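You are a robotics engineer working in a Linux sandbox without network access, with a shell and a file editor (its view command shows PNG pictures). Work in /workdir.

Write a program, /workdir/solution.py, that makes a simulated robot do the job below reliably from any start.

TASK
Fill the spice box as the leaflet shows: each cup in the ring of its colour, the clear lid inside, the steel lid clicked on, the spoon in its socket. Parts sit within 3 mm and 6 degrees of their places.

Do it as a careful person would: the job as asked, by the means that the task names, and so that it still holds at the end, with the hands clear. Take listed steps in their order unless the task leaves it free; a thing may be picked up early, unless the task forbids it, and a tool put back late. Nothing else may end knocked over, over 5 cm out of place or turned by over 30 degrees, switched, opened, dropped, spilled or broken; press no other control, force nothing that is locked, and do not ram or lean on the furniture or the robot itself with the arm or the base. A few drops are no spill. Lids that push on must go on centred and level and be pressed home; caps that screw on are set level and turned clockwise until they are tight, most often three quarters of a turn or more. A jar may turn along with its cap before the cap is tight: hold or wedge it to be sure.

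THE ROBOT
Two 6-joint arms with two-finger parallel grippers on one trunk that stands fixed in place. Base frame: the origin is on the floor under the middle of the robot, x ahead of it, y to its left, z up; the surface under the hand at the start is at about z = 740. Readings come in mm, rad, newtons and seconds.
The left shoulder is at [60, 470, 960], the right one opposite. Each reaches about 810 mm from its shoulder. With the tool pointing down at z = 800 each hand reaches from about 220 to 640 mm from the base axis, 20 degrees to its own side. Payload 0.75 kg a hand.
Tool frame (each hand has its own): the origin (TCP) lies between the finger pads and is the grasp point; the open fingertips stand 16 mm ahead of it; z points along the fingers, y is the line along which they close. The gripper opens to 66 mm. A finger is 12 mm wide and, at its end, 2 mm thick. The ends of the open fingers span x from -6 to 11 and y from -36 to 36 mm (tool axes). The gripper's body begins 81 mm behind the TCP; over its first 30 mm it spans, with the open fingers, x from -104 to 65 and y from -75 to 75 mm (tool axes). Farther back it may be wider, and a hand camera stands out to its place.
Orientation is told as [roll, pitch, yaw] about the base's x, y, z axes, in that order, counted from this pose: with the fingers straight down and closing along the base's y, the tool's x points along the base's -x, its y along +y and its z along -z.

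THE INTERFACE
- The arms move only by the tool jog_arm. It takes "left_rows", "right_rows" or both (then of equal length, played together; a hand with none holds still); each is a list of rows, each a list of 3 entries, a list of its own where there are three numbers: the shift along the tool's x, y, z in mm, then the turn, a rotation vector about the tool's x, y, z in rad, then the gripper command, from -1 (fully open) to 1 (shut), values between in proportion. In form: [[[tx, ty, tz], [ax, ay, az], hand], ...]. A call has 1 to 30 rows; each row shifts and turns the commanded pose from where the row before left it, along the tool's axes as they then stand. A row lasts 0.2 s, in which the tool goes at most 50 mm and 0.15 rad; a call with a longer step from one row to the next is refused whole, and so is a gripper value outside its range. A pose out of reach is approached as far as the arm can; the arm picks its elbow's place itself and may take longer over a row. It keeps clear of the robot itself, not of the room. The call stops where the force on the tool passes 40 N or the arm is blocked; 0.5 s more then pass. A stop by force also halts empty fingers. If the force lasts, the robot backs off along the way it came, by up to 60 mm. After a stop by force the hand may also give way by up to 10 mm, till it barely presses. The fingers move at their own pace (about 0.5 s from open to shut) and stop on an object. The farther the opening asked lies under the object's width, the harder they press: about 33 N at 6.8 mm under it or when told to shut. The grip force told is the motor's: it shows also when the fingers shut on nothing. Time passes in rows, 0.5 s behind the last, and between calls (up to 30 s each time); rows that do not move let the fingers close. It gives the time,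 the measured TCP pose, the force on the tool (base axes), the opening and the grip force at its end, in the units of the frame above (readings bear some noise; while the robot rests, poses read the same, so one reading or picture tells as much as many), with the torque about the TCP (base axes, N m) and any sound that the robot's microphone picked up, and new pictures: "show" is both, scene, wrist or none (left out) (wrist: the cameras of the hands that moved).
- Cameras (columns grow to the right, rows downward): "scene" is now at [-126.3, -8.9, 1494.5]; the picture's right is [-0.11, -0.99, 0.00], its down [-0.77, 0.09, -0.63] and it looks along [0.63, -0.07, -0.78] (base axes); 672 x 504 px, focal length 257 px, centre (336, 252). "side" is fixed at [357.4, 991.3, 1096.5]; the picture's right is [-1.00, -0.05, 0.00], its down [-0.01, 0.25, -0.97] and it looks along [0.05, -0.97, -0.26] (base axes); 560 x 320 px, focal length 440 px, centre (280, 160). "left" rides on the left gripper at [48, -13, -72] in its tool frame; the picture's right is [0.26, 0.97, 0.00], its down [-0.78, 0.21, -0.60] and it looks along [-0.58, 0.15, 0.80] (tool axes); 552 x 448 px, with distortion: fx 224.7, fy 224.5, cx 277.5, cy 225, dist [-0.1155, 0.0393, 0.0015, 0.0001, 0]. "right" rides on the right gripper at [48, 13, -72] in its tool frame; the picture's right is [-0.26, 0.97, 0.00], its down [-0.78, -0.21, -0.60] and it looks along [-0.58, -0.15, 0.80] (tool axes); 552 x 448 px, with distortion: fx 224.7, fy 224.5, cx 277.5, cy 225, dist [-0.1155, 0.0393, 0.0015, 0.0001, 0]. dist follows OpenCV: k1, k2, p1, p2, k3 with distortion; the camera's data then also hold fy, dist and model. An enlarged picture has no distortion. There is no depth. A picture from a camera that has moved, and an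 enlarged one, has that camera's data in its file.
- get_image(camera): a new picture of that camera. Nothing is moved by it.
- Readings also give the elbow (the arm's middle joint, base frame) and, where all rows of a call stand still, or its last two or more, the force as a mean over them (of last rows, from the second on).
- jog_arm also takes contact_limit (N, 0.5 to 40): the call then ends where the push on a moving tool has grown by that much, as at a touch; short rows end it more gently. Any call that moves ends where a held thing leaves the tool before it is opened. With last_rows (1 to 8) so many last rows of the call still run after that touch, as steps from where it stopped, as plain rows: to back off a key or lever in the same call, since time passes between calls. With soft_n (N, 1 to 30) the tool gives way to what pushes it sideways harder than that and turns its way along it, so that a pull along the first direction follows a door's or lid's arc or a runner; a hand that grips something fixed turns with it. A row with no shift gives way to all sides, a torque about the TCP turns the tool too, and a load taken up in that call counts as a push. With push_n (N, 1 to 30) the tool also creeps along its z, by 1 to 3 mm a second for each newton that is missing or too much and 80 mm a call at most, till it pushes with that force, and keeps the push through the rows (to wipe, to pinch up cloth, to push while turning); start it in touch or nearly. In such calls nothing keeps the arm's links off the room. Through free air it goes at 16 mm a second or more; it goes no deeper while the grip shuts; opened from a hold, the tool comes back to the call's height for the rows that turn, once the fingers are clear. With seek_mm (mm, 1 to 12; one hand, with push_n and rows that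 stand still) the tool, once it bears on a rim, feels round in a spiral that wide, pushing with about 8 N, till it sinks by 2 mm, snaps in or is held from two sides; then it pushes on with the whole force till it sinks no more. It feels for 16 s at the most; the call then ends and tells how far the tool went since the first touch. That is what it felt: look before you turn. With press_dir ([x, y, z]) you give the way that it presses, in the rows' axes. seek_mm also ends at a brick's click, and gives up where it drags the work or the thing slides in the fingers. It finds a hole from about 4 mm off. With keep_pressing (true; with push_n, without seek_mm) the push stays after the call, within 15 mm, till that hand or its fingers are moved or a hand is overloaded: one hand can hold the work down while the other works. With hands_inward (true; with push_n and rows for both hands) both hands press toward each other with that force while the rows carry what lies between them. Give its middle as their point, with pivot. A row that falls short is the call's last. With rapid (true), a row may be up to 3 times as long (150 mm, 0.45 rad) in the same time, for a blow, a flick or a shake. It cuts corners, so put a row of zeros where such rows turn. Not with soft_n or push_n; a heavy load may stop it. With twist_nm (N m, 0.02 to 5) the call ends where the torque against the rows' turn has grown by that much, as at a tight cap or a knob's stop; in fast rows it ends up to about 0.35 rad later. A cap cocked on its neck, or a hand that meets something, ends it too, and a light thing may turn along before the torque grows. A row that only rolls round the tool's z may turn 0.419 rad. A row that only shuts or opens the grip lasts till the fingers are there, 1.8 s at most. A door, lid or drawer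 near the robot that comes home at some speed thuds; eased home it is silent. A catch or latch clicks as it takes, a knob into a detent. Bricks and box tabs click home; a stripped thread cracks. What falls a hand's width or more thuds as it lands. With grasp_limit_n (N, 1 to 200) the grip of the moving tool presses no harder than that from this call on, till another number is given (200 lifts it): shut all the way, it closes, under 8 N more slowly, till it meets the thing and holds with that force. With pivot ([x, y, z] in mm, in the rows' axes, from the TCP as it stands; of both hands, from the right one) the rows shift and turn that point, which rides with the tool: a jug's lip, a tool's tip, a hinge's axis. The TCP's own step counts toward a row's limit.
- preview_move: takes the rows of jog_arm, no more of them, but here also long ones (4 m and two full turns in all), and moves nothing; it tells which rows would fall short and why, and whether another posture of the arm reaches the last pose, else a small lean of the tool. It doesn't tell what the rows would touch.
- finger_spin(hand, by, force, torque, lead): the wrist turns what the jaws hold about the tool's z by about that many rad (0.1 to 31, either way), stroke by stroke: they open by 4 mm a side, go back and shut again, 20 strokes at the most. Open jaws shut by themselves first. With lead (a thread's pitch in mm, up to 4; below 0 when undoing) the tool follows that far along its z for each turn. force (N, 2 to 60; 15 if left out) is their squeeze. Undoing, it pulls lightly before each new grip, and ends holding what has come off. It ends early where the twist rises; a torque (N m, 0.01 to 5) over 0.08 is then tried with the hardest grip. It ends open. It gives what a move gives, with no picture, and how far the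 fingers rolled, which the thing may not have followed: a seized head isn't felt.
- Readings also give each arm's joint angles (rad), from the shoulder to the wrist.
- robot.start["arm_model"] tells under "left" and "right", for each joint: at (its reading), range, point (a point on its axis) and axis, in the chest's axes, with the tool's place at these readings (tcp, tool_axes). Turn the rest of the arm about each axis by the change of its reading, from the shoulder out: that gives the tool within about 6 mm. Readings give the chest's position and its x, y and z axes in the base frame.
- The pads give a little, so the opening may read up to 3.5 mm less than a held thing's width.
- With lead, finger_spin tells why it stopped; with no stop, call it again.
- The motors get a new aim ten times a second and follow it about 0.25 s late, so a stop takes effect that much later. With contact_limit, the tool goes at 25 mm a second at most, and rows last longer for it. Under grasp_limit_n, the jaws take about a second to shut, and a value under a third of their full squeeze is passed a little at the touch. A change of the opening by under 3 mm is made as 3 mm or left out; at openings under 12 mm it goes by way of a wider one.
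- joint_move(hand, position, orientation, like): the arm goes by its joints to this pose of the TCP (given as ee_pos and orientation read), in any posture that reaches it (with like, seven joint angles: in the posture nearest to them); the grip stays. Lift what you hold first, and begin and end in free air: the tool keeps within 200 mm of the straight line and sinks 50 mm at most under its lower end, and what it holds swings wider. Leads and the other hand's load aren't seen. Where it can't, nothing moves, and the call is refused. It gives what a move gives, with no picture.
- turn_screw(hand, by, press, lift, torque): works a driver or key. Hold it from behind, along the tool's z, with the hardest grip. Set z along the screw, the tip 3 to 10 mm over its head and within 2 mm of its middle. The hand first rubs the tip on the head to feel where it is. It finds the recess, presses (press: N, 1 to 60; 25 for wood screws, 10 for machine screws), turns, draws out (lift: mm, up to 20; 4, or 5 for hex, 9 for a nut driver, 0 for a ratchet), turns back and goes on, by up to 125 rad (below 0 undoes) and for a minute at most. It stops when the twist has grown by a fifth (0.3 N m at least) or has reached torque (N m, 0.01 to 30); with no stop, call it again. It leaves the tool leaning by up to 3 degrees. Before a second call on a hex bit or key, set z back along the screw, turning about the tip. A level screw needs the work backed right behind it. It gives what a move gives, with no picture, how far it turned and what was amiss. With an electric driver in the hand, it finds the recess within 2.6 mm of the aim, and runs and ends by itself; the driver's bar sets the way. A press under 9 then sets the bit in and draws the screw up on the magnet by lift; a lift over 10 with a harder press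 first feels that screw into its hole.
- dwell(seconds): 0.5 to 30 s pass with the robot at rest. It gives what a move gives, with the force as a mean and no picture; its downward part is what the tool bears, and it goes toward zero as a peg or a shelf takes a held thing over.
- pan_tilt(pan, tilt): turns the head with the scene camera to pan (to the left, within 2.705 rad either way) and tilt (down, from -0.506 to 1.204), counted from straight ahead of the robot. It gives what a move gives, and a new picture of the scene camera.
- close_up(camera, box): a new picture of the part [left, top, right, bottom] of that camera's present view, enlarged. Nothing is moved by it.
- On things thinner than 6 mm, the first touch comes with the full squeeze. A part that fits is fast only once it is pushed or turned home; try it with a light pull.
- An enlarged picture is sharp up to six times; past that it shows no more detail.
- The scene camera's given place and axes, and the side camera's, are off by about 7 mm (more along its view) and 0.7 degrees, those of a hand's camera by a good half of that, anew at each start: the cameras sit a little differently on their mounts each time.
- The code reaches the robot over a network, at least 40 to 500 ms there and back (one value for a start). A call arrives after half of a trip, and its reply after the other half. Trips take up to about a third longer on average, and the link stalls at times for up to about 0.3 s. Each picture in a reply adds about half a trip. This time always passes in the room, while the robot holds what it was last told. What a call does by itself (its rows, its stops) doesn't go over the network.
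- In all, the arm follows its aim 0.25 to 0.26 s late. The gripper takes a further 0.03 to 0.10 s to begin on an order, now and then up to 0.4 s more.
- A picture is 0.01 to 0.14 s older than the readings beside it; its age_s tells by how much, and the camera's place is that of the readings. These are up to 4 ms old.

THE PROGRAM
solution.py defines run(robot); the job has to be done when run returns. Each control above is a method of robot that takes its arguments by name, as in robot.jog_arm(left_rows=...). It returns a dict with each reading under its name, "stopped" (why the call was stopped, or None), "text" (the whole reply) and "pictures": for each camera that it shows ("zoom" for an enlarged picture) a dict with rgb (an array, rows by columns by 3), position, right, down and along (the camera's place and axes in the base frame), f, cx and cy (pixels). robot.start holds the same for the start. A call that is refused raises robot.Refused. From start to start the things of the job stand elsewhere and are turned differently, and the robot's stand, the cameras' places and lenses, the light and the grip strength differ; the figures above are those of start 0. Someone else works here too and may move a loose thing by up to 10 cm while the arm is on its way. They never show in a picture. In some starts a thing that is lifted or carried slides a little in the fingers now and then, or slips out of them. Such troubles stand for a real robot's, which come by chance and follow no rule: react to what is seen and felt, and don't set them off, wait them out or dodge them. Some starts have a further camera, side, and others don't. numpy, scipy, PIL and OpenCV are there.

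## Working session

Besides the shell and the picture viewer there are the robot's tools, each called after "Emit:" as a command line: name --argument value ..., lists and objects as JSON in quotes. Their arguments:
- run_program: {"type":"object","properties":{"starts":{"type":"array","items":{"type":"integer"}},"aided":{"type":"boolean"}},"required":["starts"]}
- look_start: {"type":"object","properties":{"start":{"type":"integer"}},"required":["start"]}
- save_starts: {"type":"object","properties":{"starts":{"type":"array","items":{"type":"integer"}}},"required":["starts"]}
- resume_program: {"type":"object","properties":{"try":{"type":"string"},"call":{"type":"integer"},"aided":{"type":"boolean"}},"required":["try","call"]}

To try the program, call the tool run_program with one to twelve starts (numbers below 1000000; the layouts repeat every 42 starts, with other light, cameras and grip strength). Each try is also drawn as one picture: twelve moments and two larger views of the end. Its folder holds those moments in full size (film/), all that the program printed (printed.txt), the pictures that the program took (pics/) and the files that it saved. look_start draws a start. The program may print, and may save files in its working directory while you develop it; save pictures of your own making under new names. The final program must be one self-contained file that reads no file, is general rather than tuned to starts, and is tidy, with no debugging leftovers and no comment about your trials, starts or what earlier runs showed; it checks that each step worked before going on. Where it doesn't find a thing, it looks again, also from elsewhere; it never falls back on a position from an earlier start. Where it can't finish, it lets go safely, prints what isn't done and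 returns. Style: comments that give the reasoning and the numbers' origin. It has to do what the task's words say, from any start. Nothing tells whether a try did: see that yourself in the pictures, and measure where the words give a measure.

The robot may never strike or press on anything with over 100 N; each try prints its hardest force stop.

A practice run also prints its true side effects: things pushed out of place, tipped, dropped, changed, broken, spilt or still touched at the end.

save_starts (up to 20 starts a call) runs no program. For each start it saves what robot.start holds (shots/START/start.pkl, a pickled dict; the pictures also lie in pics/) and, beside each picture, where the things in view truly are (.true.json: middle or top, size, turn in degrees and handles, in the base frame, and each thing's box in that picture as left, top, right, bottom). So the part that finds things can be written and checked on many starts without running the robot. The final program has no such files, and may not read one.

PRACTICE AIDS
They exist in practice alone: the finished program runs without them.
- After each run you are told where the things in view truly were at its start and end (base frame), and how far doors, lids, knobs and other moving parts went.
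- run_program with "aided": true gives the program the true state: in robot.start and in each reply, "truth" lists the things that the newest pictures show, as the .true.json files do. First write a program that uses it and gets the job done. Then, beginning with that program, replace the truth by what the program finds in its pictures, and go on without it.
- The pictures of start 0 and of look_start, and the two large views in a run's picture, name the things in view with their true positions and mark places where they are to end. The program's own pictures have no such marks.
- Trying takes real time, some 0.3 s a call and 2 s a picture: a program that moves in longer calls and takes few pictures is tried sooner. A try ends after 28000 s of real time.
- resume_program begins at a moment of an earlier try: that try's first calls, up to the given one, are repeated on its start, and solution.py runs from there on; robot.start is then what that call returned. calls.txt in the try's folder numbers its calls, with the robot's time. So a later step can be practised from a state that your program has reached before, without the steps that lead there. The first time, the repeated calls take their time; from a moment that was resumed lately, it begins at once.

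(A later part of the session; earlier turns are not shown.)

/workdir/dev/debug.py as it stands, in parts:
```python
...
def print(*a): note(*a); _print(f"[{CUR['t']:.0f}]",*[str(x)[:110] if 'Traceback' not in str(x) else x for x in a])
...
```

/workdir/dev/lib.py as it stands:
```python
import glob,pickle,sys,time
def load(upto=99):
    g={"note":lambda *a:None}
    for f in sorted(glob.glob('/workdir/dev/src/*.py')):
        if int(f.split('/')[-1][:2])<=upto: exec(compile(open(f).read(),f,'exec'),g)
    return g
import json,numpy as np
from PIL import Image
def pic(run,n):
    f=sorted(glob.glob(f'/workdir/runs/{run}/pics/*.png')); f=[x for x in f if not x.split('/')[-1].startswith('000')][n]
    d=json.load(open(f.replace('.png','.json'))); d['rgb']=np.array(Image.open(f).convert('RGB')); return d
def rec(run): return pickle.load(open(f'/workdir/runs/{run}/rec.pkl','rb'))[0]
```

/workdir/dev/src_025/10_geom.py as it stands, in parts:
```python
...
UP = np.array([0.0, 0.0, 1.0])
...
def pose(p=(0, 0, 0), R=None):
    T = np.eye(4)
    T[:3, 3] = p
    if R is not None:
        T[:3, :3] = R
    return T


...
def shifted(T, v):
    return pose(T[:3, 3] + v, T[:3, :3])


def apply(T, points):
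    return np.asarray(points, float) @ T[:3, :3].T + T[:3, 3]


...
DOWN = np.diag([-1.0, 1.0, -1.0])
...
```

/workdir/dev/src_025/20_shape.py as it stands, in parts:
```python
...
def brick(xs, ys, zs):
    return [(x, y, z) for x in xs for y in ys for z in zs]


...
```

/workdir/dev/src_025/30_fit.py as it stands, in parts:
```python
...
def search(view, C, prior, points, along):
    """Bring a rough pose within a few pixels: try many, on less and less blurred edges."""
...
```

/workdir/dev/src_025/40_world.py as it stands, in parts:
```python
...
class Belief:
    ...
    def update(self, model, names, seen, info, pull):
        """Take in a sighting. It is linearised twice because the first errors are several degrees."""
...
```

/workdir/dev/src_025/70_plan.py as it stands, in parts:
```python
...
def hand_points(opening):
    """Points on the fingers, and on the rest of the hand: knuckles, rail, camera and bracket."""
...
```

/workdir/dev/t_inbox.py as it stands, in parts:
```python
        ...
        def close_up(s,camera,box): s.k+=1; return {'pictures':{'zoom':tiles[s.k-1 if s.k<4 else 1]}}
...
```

Emit:
run_program --starts '[0]' --aided true

```text
start 0: the program ran to its end; ended at 66 s after 562 calls; force stops 0; side effects: none; picture: runs/031_start0/film.png
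truly, at the start (base frame, mm): spice box middle [490.0, 18.0, 768.0], turned -90.0 degrees; cup holder middle [533.0, -332.0, 759.0], turned -87.0 degrees; salt cup middle [401.0, -227.0, 770.0], turned -87.0 degrees; turmeric cup middle [309.0, -391.0, 770.0], turned -176.0 degrees; mustard seed cup middle [480.0, -190.0, 770.0], turned 95.0 degrees; fennel cup middle [394.0, -304.0, 770.0], turned -87.0 degrees; chilli powder cup middle [562.0, -145.0, 770.0], turned -87.0 degrees; cumin cup middle [390.0, -135.0, 770.0], turned -38.0 degrees; rock salt cup middle [300.0, -35.0, 761.0], turned -112.0 degrees; clear inner lid middle [373.0, 235.0, 759.0], turned -83.0 degrees; spice spoon middle [312.0, -151.0, 791.0], turned -87.0 degrees; spice box lid middle [505.0, 378.0, 774.0], turned -83.0 degrees; spice board middle [453.0, -270.0, 755.0], turned -87.0 degrees; lid board middle [442.0, 310.0, 744.0], turned -83.0 degrees
truly, at the end (base frame, mm): spice box middle [490.0, 18.0, 768.0], turned -90.0 degrees; cup holder middle [533.0, -332.0, 759.0], turned -87.0 degrees; salt cup middle [401.0, -227.0, 770.0], turned -87.0 degrees; turmeric cup middle [309.0, -391.0, 770.0], turned -176.0 degrees; mustard seed cup middle [480.0, -190.0, 770.0], turned 95.0 degrees; fennel cup middle [394.0, -304.0, 770.0], turned -87.0 degrees; chilli powder cup middle [562.0, -145.0, 770.0], turned -87.0 degrees; cumin cup middle [390.0, -135.0, 770.0], turned -38.0 degrees; rock salt cup middle [300.0, -35.0, 761.0], turned -112.0 degrees; clear inner lid middle [373.0, 235.0, 759.0], turned -83.0 degrees; spice spoon middle [312.0, -151.0, 791.0], turned -87.0 degrees; spice box lid middle [505.0, 378.0, 774.0], turned -83.0 degrees; lid board middle [442.0, 310.0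, 744.0], turned -83.0 degrees; spice board middle [453.0, -270.0, 755.0], turned -87.0 degrees; yellow t-shirt middle [633.0, -591.0, 772.0], its own corners (two of the hem, then the upper outer ends) [[554.0, -595.0, 741.0], [626.0, -587.0, 741.0], [682.0, -689.0, 741.0], [578.0, -514.0, 741.0]], the middle of its top edge [717.0, -614.0, 745.0], 21% lying open; blue napkin middle [642.0, 618.0, 765.0], its own corners [[600.0, 626.0, 741.0], [638.0, 728.0, 741.0], [592.0, 637.0, 789.0], [707.0, 494.0, 743.0]], 21% lying open
[('every row is in reach', 427), ("right hand would fall short: row # (row #: the arm would meet the robot's body; short by # mm and # rad; no clear posture reaches the last pose from here; it does with the tool turned by [-#, #, -#] rad about the base axes)", 26), ("right hand would fall short: row # (row #: the arm would meet the robot's body; short by # mm and # rad; no clear posture reaches the last pose from here)", 25), ('right hand would fall short: row #, # (row #: the arm would meet the other arm; short by # mm and # rad; another posture of the arm reaches the last pose)', 18), ("right hand would fall short: row # (row #: the arm would meet the robot's body; short by # mm and # rad; no clear posture reaches the last pose from here; it does with the tool turned by [-#, #, #] rad about the base axes)", 17), ("left hand would fall short: row # (row #: the arm would meet the robot's body; short by # mm and # rad; no clear posture reaches the last pose from here; it does with the tool turned by [-#, #, #] rad about the base axes)", 9), ("left hand would fall short: row # (row #: the arm would meet the robot's body; short by # mm and # rad; no clear posture reaches the last pose from here)", 8), ("right hand would fall short: row # (row #: the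 arm would meet the robot's body; short by # mm and # rad; no clear posture reaches the last pose from here; it does with the tool turned by [#, #, #] rad about the base axes)", 4), ("left hand would fall short: row # (row #: the arm would meet the robot's body; short by # mm and # rad; no clear posture reaches the last pose from here; it does with the tool turned by [-#, #, -#] rad about the base axes)", 4), ("right hand would fall short: row # (row #: the arm would meet the robot's body; short by # mm and # rad; no clear posture reaches the last pose from here; it does with the tool turned by [#, #, -#] rad about the base axes)", 3), ('right hand would fall short: row #, # (row #: the arm would meet the other arm; short by # mm and # rad; no clear posture reaches the last pose from here; it does with the tool turned by [#, #, #] rad about the base axes)', 3), ('right hand would fall short: row # (row #: the arm would meet the other arm; short by # mm and # rad; another posture of the arm reaches the last pose)', 3)]
```

```bash
cd /workdir/dev; python3 - <<'E'
from lib import *
G=load(99); globals().update(G)
np.set_printoptions(precision=2,suppress=True,linewidth=200)
R=rec('027_start36')
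for r in R:
    if r[0]=='read' and (90<r[1]<116 or 128<r[1]<146) and r[2]=='left':
        T,A=r[3],r[4]
        print(f'{r[1]:.0f}',T[:3,3].round(),'z',T[:3,2],'y',T[:3,1],'| aim',A[:3,3].round(), np.round(r[6]),r[5])
import re
D=pickle.load(open('../runs/031_start0/body.pkl','rb'))
tips,body=hand_points(56); P=np.r_[tips,body]
X=[]
for side,A,t in D:
    if 'in reach' in t: X.append((shifted(A,-220*UP),0))
    elif "robot's body" in t and re.search(r'short: row 7 ',t): X.append((shifted(A,(-220+float(re.search(r'short by ([\d.]+)',t).group(1)))*UP),1))
print(len(X),sum(c for _,c in X))
pickle.dump(X,open('body2.pkl','wb'))
for T,c in [x for x in X if x[1]][:25]:
    Q=apply(T,P); print(T[:3,3].round(),T[:3,2],T[:3,0],Q[Q[:,0].argmin()].round(), (T[:3,3]-200*T[:3,2]).round())
E
```

```text
92 [484.  81. 856.] z [ 0.16  0.04 -0.99] y [-0.16  0.99  0.02] | aim [485.  78. 861.] [ 2. -1.  3.] 50.0
94 [488.  77. 828.] z [ 0.16  0.04 -0.99] y [-0.12  0.99  0.02] | aim [495.  75. 839.] [-10.   9.   1.] 50.0
95 [492.  79. 824.] z [ 0.16  0.03 -0.99] y [-0.12  0.99  0.01] | aim [499.  77. 848.] [ 5. -7. -2.] 50.0
96 [492.  79. 788.] z [ 0.17  0.03 -0.99] y [-0.12  0.99  0.01] | aim [493.  75. 794.] [ 1. -0.  2.] 50.0
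98 [488.  81. 781.] z [ 0.15  0.05 -0.99] y [-0.12  0.99  0.03] | aim [492.  75. 792.] [-8. 10.  1.] 50.0
99 [489.  80. 783.] z [ 0.15  0.04 -0.99] y [-0.12  0.99  0.02] | aim [500.  74. 812.] [ 0. -0. -3.] 50.0
100 [490.  79. 785.] z [ 0.16  0.04 -0.99] y [-0.12  0.99  0.02] | aim [501.  74. 814.] [ 0. -1. -4.] 50.0
102 [473.  79. 792.] z [ 0.17  0.03 -0.98] y [-0.13  0.99  0.01] | aim [469.  69. 811.] [10. -9. -2.] 50.0
103 [448.  80. 796.] z [ 0.19  0.03 -0.98] y [-0.14  0.99 -0.  ] | aim [434.  67. 805.] [11. -6.  3.] 49.7
106 [405.  72. 788.] z [ 0.16  0.03 -0.99] y [-0.12  0.99  0.01] | aim [396.  64. 796.] [ 8. -6.  2.] 49.7
107 [376.  71. 787.] z [ 0.16  0.03 -0.99] y [-0.11  0.99  0.01] | aim [372.  65. 794.] [ 4. -5.  4.] 50.0
109 [346.  73. 775.] z [ 0.15  0.05 -0.99] y [-0.12  0.99  0.04] | aim [348.  66. 793.] [ 6. -6. -3.] 50.0
110 [326.  70. 785.] z [ 0.17  0.05 -0.98] y [-0.12  0.99  0.03] | aim [327.  65. 801.] [ 4. -7. -4.] 50.0
111 [327.  71. 786.] z [ 0.17  0.04 -0.98] y [-0.12  0.99  0.02] | aim [331.  68. 802.] [ 3. -6. -3.] 50.0
114 [341.  70. 860.] z [ 0.17  0.04 -0.98] y [-0.13  0.99  0.02] | aim [346.  65. 881.] [-1.  1. -4.] 50.0
129 [462.  64. 855.] z [ 0.15  0.05 -0.99] y [-0.24  0.97  0.02] | aim [464.  63. 861.] [ 1. -1.  2.] 50.0
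131 [463.  68. 829.] z [ 0.16  0.07 -0.99] y [-0.26  0.97  0.02] | aim [467.  69. 835.] [ 0. -1.  2.] 50.0
132 [463.  70. 784.] z [ 0.16  0.07 -0.99] y [-0.26  0.97  0.02] | aim [468.  70. 791.] [ 0. -2.  2.] 50.0
134 [447.  68. 789.] z [ 0.17  0.06 -0.98] y [-0.26  0.96  0.01] | aim [441.  57. 807.] [11. -8. -2.] 50.0
136 [421.  64. 793.] z [ 0.17  0.05 -0.98] y [-0.28  0.96  0.  ] | aim [405.  47. 803.] [11. -5.  2.] 49.4
138 [386.  53. 791.] z [ 0.17  0.06 -0.98] y [-0.26  0.97  0.01] | aim [368.  39. 797.] [ 8. -2.  5.] 49.4
140 [352.  46. 783.] z [ 0.16  0.06 -0.98] y [-0.25  0.97  0.02] | aim [338.  34. 792.] [ 9. -4.  3.] 49.7
142 [325.  41. 783.] z [ 0.16  0.07 -0.99] y [-0.25  0.97  0.03] | aim [313.  31. 794.] [ 9. -9.  1.] 49.7
143 [325.  41. 783.] z [ 0.16  0.07 -0.98] y [-0.25  0.97  0.03] | aim [312.  36. 783.] [ 7. -5.  7.] 49.7
145 [337.  45. 852.] z [ 0.16  0.07 -0.98] y [-0.26  0.97  0.03] | aim [343.  38. 876.] [-0.  0. -4.] 50.0
528 101
[ 256. -228.  766.] [ 0.07 -0.13 -0.99] [ 0.46 -0.87  0.15] [ 173. -231.  843.] [ 243. -202.  964.]
[ 234. -486.  870.] [ 0.22  0.58 -0.78] [0.28 0.73 0.62] [ 139. -524.  918.] [ 190. -602. 1027.]
[ 251. -154.  766.] [ 0.05 -0.11 -0.99] [-0.38  0.92 -0.12] [ 168. -150.  843.] [ 242. -131.  964.]
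[295. -41. 758.] [ 0.15 -0.03 -0.99] [ 0.96 -0.22  0.16] [171. -44. 838.] [264. -34. 956.]
[ 203. -146.  819.] [ 0.37 -0.   -0.93] [ 0.93 -0.01  0.37] [  68. -176.  870.] [ 128. -146. 1005.]
[206. -67. 854.] [ 0.05  0.1  -0.99] [-0.45 -0.88 -0.11] [124. -63. 932.] [ 196.  -87. 1053.]
[ 226. -428.  843.] [-0.09  0.55 -0.83] [-0.14  0.82  0.55] [ 156. -464.  924.] [ 244. -537. 1009.]
[ 221. -185.  800.] [-0.13 -0.09 -0.99] [ 0.82  0.55 -0.16] [ 131. -209.  914.] [ 248. -167.  997.]
[238. -34. 845.] [ 0.71 -0.07 -0.7 ] [ 0.69 -0.07  0.72] [ 92. -49. 837.] [ 96. -19. 985.]
[ 236. -264.  802.] [ 0.14 -0.12 -0.98] [-0.74  0.65 -0.18] [ 150. -232.  868.] [ 208. -241.  999.]
[245.  -8. 780.] [ 0.22 -0.03 -0.98] [-0.96  0.14 -0.22] [153. -27. 842.] [201.  -2. 975.]
[ 272. -179.  808.] [ 0.5  -0.08 -0.86] [ 0.85 -0.14  0.51] [ 128. -185.  839.] [ 173. -162.  981.]
[ 256. -302.  808.] [ 0.38 -0.44 -0.82] [-0.53  0.62 -0.58] [ 155. -300.  860.] [ 181. -214.  971.]
[ 269. -283.  794.] [ 0.38 -0.18 -0.91] [ 0.82 -0.39  0.42] [ 132. -252.  839.] [ 194. -247.  976.]
[245. -15. 802.] [ 0.44 -0.18 -0.88] [-0.81  0.34 -0.47] [140.  -5. 838.] [158.  22. 978.]
[ 242. -518.  766.] [-0.11 -0.45 -0.89] [-0.21 -0.86  0.46] [ 173. -485.  849.] [ 264. -428.  943.]
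[ 278. -126.  788.] [ 0.39 -0.59 -0.7 ] [-0.39  0.59 -0.71] [ 174. -105.  827.] [199.  -7. 928.]
[ 260. -157.  766.] [ 0.08 -0.28 -0.96] [ 0.26 -0.92  0.29] [ 175. -131.  836.] [ 245. -101.  958.]
[ 226. -345.  831.] [ 0.2  -0.43 -0.88] [ 0.37 -0.8   0.47] [ 132. -321.  891.] [ 186. -259. 1007.]
[ 219. -440.  808.] [-0.37  0.57 -0.74] [-0.4   0.62  0.67] [ 175. -475.  860.] [ 293. -553.  956.]
[ 267. -423.  812.] [ 0.32 -0.43 -0.85] [ 0.51 -0.68  0.53] [ 158. -327.  839.] [ 203. -337.  981.]
[ 236. -381.  819.] [-0.05  0.47 -0.88] [-0.09  0.88  0.47] [ 163. -404.  902.] [ 245. -475.  995.]
[267. -28. 825.] [ 0.68 -0.19 -0.71] [-0.68  0.19 -0.7 ] [154. -31. 831.] [131.   9. 967.]
[ 211. -193.  839.] [ 0.2  -0.24 -0.95] [ 0.62 -0.72  0.31] [ 102. -113.  899.] [ 170. -146. 1029.]
[ 262. -105.  828.] [ 0.49 -0.4  -0.78] [ 0.6  -0.49  0.63] [132. -37. 838.] [165. -26. 984.]
```

```bash
cd /workdir; awk '$2>95 && $2<115' runs/027_start36/calls.txt; cat > solution.py <<'E'
def run(robot):
    r=robot.close_up(camera='scene',box=[250,190,400,310])
    r=robot.get_image(camera='left')
    print([t for t in r['truth'] if t['name']=='spice box'])
E
```

```text
46 96.5 s jog_arm
47 97.6 s jog_arm
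48 98.7 s jog_arm
49 99.8 s jog_arm
50 101.5 s jog_arm
51 103.4 s jog_arm
52 105.5 s jog_arm
53 107.2 s jog_arm
54 108.7 s jog_arm
55 110.2 s jog_arm
56 111.3 s jog_arm
57 113.7 s jog_arm
58 113.8 s get_image
```

Emit:
resume_program --try "027_start36" --call 51 --aided true

```text
start 36: the program ran to its end; ended at 104 s after 2 calls; force stops 0; side effects: dabba tin is still touched; picture: runs/032_start36/film.png
truly, at the start (base frame, mm): spice box middle [540.0, 66.0, 768.0], turned -87.0 degrees; cup holder middle [593.0, -302.0, 759.0], turned -176.0 degrees; salt cup middle [450.0, -170.0, 770.0], turned -90.0 degrees; turmeric cup middle [427.0, -386.0, 766.0], turned 102.0 degrees; mustard seed cup middle [545.0, -128.0, 770.0], turned 166.0 degrees; fennel cup middle [459.0, -231.0, 770.0], turned 4.0 degrees; chilli powder cup middle [644.0, -140.0, 770.0], turned 157.0 degrees; cumin cup middle [430.0, -102.0, 770.0], turned 128.0 degrees; rock salt cup middle [345.0, 4.0, 761.0], turned -178.0 degrees; clear inner lid middle [423.0, 292.0, 759.0], turned -84.0 degrees; spice spoon middle [365.0, -90.0, 791.0], turned -90.0 degrees; spice box lid middle [557.0, 433.0, 774.0], turned -84.0 degrees; spice board middle [500.0, -215.0, 755.0], turned -90.0 degrees; lid board middle [494.0, 366.0, 744.0], turned -84.0 degrees
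truly, at the end (base frame, mm): spice box middle [512.0, 68.0, 768.0], turned -86.0 degrees; cup holder middle [593.0, -302.0, 759.0], turned -176.0 degrees; salt cup middle [450.0, -170.0, 770.0], turned -90.0 degrees; turmeric cup middle [427.0, -386.0, 766.0], turned 102.0 degrees; mustard seed cup middle [545.0, -128.0, 770.0], turned 166.0 degrees; fennel cup middle [459.0, -231.0, 770.0], turned 4.0 degrees; chilli powder cup middle [644.0, -140.0, 770.0], turned 157.0 degrees; cumin cup middle [430.0, -102.0, 770.0], turned 128.0 degrees; rock salt cup middle [376.0, -281.0, 770.0], turned -178.0 degrees; clear inner lid middle [423.0, 292.0, 759.0], turned -84.0 degrees; spice spoon middle [365.0, -90.0, 791.0], turned -90.0 degrees; spice box lid middle [557.0, 433.0, 774.0], turned -84.0 degrees; spice board middle [500.0, -215.0, 755.0], turned -90.0 degrees; lid board middle [494.0, 366.0, 744.0], turned -84.0 degrees; spice box leaflet middle [828.0, 47.0, 873.0], turned -80.0 degrees; yellow t-shirt middle [683.0, -541.0, 772.0], its own corners (two of the hem, then the upper outer ends) [[604.0, -545.0, 741.0], [676.0, -537.0, 741.0], [732.0, -639.0, 741.0], [628.0, -464.0, 741.0]], the middle of its top edge [767.0, -564.0, 745.0], 21% lying open
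[{'name': 'spice box', 'centre': [512.0, 68.0, 768.0], 'size': [200.0, 174.0, 56.0], 'yaw': -86.0, 'tilt': 0, 'foot_top_z': [740.0, 796.0]}]
```

Emit:
resume_program --try "027_start36" --call 53 --aided true

```text
start 36: the program ran to its end; ended at 108 s after 2 calls; force stops 0; side effects: none; picture: runs/033_start36/film.png
truly, at the start (base frame, mm): spice box middle [540.0, 66.0, 768.0], turned -87.0 degrees; cup holder middle [593.0, -302.0, 759.0], turned -176.0 degrees; salt cup middle [450.0, -170.0, 770.0], turned -90.0 degrees; turmeric cup middle [427.0, -386.0, 766.0], turned 102.0 degrees; mustard seed cup middle [545.0, -128.0, 770.0], turned 166.0 degrees; fennel cup middle [459.0, -231.0, 770.0], turned 4.0 degrees; chilli powder cup middle [644.0, -140.0, 770.0], turned 157.0 degrees; cumin cup middle [430.0, -102.0, 770.0], turned 128.0 degrees; rock salt cup middle [345.0, 4.0, 761.0], turned -178.0 degrees; clear inner lid middle [423.0, 292.0, 759.0], turned -84.0 degrees; spice spoon middle [365.0, -90.0, 791.0], turned -90.0 degrees; spice box lid middle [557.0, 433.0, 774.0], turned -84.0 degrees; spice board middle [500.0, -215.0, 755.0], turned -90.0 degrees; lid board middle [494.0, 366.0, 744.0], turned -84.0 degrees
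truly, at the end (base frame, mm): spice box middle [504.0, 65.0, 790.0], turned -76.0 degrees; cup holder middle [593.0, -302.0, 759.0], turned -176.0 degrees; salt cup middle [450.0, -170.0, 770.0], turned -90.0 degrees; turmeric cup middle [427.0, -386.0, 766.0], turned 102.0 degrees; mustard seed cup middle [545.0, -128.0, 770.0], turned 166.0 degrees; fennel cup middle [459.0, -231.0, 770.0], turned 4.0 degrees; chilli powder cup middle [644.0, -140.0, 770.0], turned 157.0 degrees; cumin cup middle [430.0, -102.0, 770.0], turned 128.0 degrees; rock salt cup middle [376.0, -281.0, 770.0], turned -178.0 degrees; clear inner lid middle [423.0, 292.0, 759.0], turned -84.0 degrees; spice spoon middle [365.0, -90.0, 791.0], turned -90.0 degrees; spice box lid middle [557.0, 433.0, 774.0], turned -84.0 degrees; spice board middle [500.0, -215.0, 755.0], turned -90.0 degrees; lid board middle [494.0, 366.0, 744.0], turned -84.0 degrees; yellow t-shirt middle [683.0, -541.0, 772.0], its own corners (two of the hem, then the upper outer ends) [[604.0, -545.0, 741.0], [676.0, -537.0, 741.0], [732.0, -639.0, 741.0], [628.0, -464.0, 741.0]], the middle of its top edge [767.0, -564.0, 745.0], 21% lying open
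[{'name': 'spice box', 'centre': [449.0, 68.0, 826.0], 'size': [200.0, 174.0, 56.0], 'yaw': -87.0, 'tilt': 55, 'foot_top_z': [735.0, 917.0]}]
```

```bash
cd /workdir/dev
python3 - <<'E'
from lib import *
G=load(99); globals().update(G)
np.set_printoptions(precision=1,suppress=True,linewidth=200)
X=pickle.load(open('body2.pkl','rb'))
tips,body=hand_points(56); P=np.r_[tips,body]
def dist(T,x0,z0,P=P):
    Q=apply(T,P); a,b=Q[:,0]-x0,Q[:,2]-z0
    return np.where((a>0)&(b>0),np.hypot(a,b),np.maximum(a,b)).min()
res=[]
for x0 in range(140,215,5):
  for z0 in range(790,860,5):
    d=np.array([dist(T,x0,z0) for T,c in X]); c=np.array([c for T,c in X])
    m=d[c==1].max(); res.append(((d[c==0]<m).sum(),x0,z0,round(m,1),np.percentile(d[c==1],[0,10,50,90])))
for r in sorted(res,key=lambda r:r[0])[:8]: print(r)
_,x0,z0,m,_=sorted(res,key=lambda r:r[0])[0]
for T,c in sorted([x for x in X if x[1]],key=lambda x:-dist(x[0],x0,z0))[:6]: print(T[:3,3],T[:3,2],T[:3,0],dist(T,x0,z0))
E
```

```text
(np.int64(49), 140, 855, np.float64(48.6), array([-18.1, -11.5,  21.9,  35.3]))
(np.int64(57), 145, 855, np.float64(46.2), array([-18.1, -14.4,  16.9,  30.3]))
(np.int64(59), 140, 850, np.float64(53.3), array([-13.1,  -9.4,  23.9,  35.8]))
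(np.int64(59), 150, 855, np.float64(43.0), array([-18.1, -15.8,  13.9,  25.8]))
(np.int64(62), 145, 850, np.float64(50.0), array([-13.1, -10.8,  20.1,  31.1]))
(np.int64(62), 155, 855, np.float64(40.0), array([-18.1, -15.8,   9.6,  20.9]))
(np.int64(74), 160, 855, np.float64(36.7), array([-19.8, -16. ,   5.9,  16.1]))
(np.int64(75), 140, 845, np.float64(57.1), array([-8.1, -5.8, 25.2, 37.1]))
[ 221.7 -505.4  886. ] [ 0.2  0.5 -0.8] [0.3 0.7 0.6] 48.611408445065535
[328.7   3.  832. ] [ 0.6  0.2 -0.7] [0.7 0.3 0.7] 42.924996956541264
[ 210.1 -480.5  846. ] [-0.4  0.2 -0.9] [-0.7  0.5  0.5] 42.019852558715286
[ 243.3 -459.2  817. ] [-0.   0.4 -0.9] [-0.   0.9  0.4] 39.94464560983443
[ 225.9 -427.8  843. ] [-0.1  0.5 -0.8] [-0.1  0.8  0.6] 39.016462233405996
[ 216.1 -287.   843. ] [-0.3 -0.4 -0.9] [-0.5 -0.7  0.5] 38.78606696726116
```

```bash
cd /workdir/dev; python3 - <<'E'
from lib import *
G=load(99); globals().update(G)
np.set_printoptions(precision=1,suppress=True,linewidth=200)
X=pickle.load(open('body2.pkl','rb'))
tips,body=hand_points(56)
upper=np.array(brick((-30,30),(-30,30),(-130,-160,-200)))
c=np.array([c for T,c in X])
for nm,P in(('body',body),('+upper',np.r_[body,upper])):
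  Q=np.array([apply(T,P) for T,_ in X]); res=[]
  for x0 in range(110,200,5):
   for z0 in range(820,900,5):
    for rb,zb in [(0,0)]+[(r,z) for r in (70,85,100) for z in (890,910,930)]:
      a,b=Q[...,0]-x0,Q[...,2]-z0
      d=np.where((a>0)&(b>0),np.hypot(a,b),np.maximum(a,b)).min(1)
      if rb:
        a,b=np.hypot(Q[...,0]-60,np.abs(Q[...,1])-470)-rb,Q[...,2]-zb
        d=np.minimum(d,np.where((a>0)&(b>0),np.hypot(a,b),np.maximum(a,b)).min(1))
      m=np.sort(d[c==1])[-1]; res.append((int((d[c==0]<m).sum()),x0,z0,rb,zb,round(float(m),1),np.percentile(d[c==1],[0,10,50,90])))
  for r in sorted(res,key=lambda r:r[0])[:3]+sorted([r for r in res if not r[3]],key=lambda r:r[0])[:3]: print(nm,r)
E
```

```text
body (38, 110, 865, 0, 0, 72.9, array([-27.5,  10.4,  45.3,  63.8]))
body (38, 115, 865, 0, 0, 67.9, array([-28.1,   7.3,  40.9,  58.8]))
body (38, 120, 865, 0, 0, 62.9, array([-28.1,   2.8,  36.3,  53.9]))
body (38, 110, 865, 0, 0, 72.9, array([-27.5,  10.4,  45.3,  63.8]))
body (38, 115, 865, 0, 0, 67.9, array([-28.1,   7.3,  40.9,  58.8]))
body (38, 120, 865, 0, 0, 62.9, array([-28.1,   2.8,  36.3,  53.9]))
+upper (43, 110, 865, 0, 0, 72.9, array([-27.5,  10.4,  45.3,  63. ]))
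+upper (43, 115, 865, 0, 0, 67.9, array([-28.1,   7.3,  40.3,  58. ]))
+upper (43, 120, 865, 0, 0, 62.9, array([-28.1,   2.8,  35.9,  53.8]))
+upper (43, 110, 865, 0, 0, 72.9, array([-27.5,  10.4,  45.3,  63. ]))
+upper (43, 115, 865, 0, 0, 67.9, array([-28.1,   7.3,  40.3,  58. ]))
+upper (43, 120, 865, 0, 0, 62.9, array([-28.1,   2.8,  35.9,  53.8]))
```

```bash
cd /workdir/dev; python3 - <<'E'
from lib import *
G=load(99); globals().update(G)
from scipy.optimize import least_squares
np.set_printoptions(precision=0,suppress=True,linewidth=200)
X=pickle.load(open('body2.pkl','rb'))
X.append((pose((315.3,-336.2,820.5),Rotation.from_euler('xyz',[-0.019,0.665,2.618]).as_matrix()@DOWN),1))
Ts=np.array([T for T,_ in X]); c=np.array([c for T,c in X])
def dist(v):
    x0,z0=v[:2]; S=v[2:].reshape(-1,4); S=np.r_[S,S*[1,-1,1,1]]
    Q=np.einsum('nij,kj->nki',Ts[:,:3,:3],S[:,:3])+Ts[:,None,:3,3]
    a,b=Q[...,0]-x0,Q[...,2]-z0
    return (np.where((a>0)&(b>0),np.hypot(a,b),np.maximum(a,b))-S[:,3]).min(1)
def res(v):
    d=dist(v); return np.r_[np.where(c==1,d,np.minimum(d,0)),0.02*(v-v0)]
rng=np.random.default_rng(0); best=[]
for k in range(40):
    v0=np.r_[rng.uniform(130,180),rng.uniform(830,880),(np.array([[0,60,-90,30],[60,0,-75,35],[-90,0,-100,30],[0,0,-160,45],[0,25,-20,15]])+rng.normal(size=(5,4))*12).ravel()]
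    r=least_squares(res,v0,loss='soft_l1',f_scale=5); best.append((r.cost,r.x))
for cst,v in sorted(best,key=lambda b:b[0])[:3]:
    d=dist(v); print(int(cst),v[:2],v[2:].reshape(-1,4).round().tolist(),np.percentile(d[c==1],[0,5,50,95,100]),d[-1].round(),np.percentile(d[c==0],[0,1,5]))
v=sorted(best,key=lambda b:b[0])[0][1]; d=dist(v)
for i in np.argsort(-np.abs(d)*c)[:6]: print(Ts[i,:3,3],(Ts[i,:3,2]*100),(Ts[i,:3,0]*100),d[i].round())
E
```

```text
511 [168. 831.] [[-4.0, 42.0, -57.0, 44.0], [46.0, 0.0, -85.0, 24.0], [-97.0, -20.0, -110.0, 22.0], [14.0, 32.0, -93.0, 43.0], [1.0, 24.0, -4.0, 32.0]] [-6. -4. -0.  5. 35.] -2.0 [-2.  1.  7.]
539 [168. 832.] [[-3.0, 42.0, -60.0, 44.0], [53.0, -0.0, -86.0, 19.0], [-97.0, -21.0, -109.0, 20.0], [13.0, 3.0, -151.0, 28.0], [0.0, 24.0, -5.0, 32.0]] [-8. -4. -0.  6. 34.] -2.0 [-2.  1.  8.]
539 [168. 832.] [[-3.0, 42.0, -59.0, 44.0], [47.0, 0.0, -86.0, 23.0], [-96.0, 18.0, -110.0, 22.0], [1.0, -11.0, -156.0, 46.0], [0.0, 24.0, -5.0, 32.0]] [-8. -4. -0.  6. 34.] -1.0 [-2.  0.  7.]
[ 222. -505.  886.] [ 25.  53. -81.] [35. 73. 58.] 35.0
[ 234. -486.  870.] [ 22.  58. -78.] [28. 73. 62.] 29.0
[ 201. -378.  867.] [-13.  37. -92.] [-31.  86.  40.] 9.0
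[ 243. -459.  817.] [ -0.  37. -93.] [-1. 93. 37.] 7.0
[206.   6. 840.] [ 51.  39. -77.] [61. 47. 64.] -6.0
[ 226. -428.  843.] [ -9.  55. -83.] [-14.  82.  55.] 6.0
```

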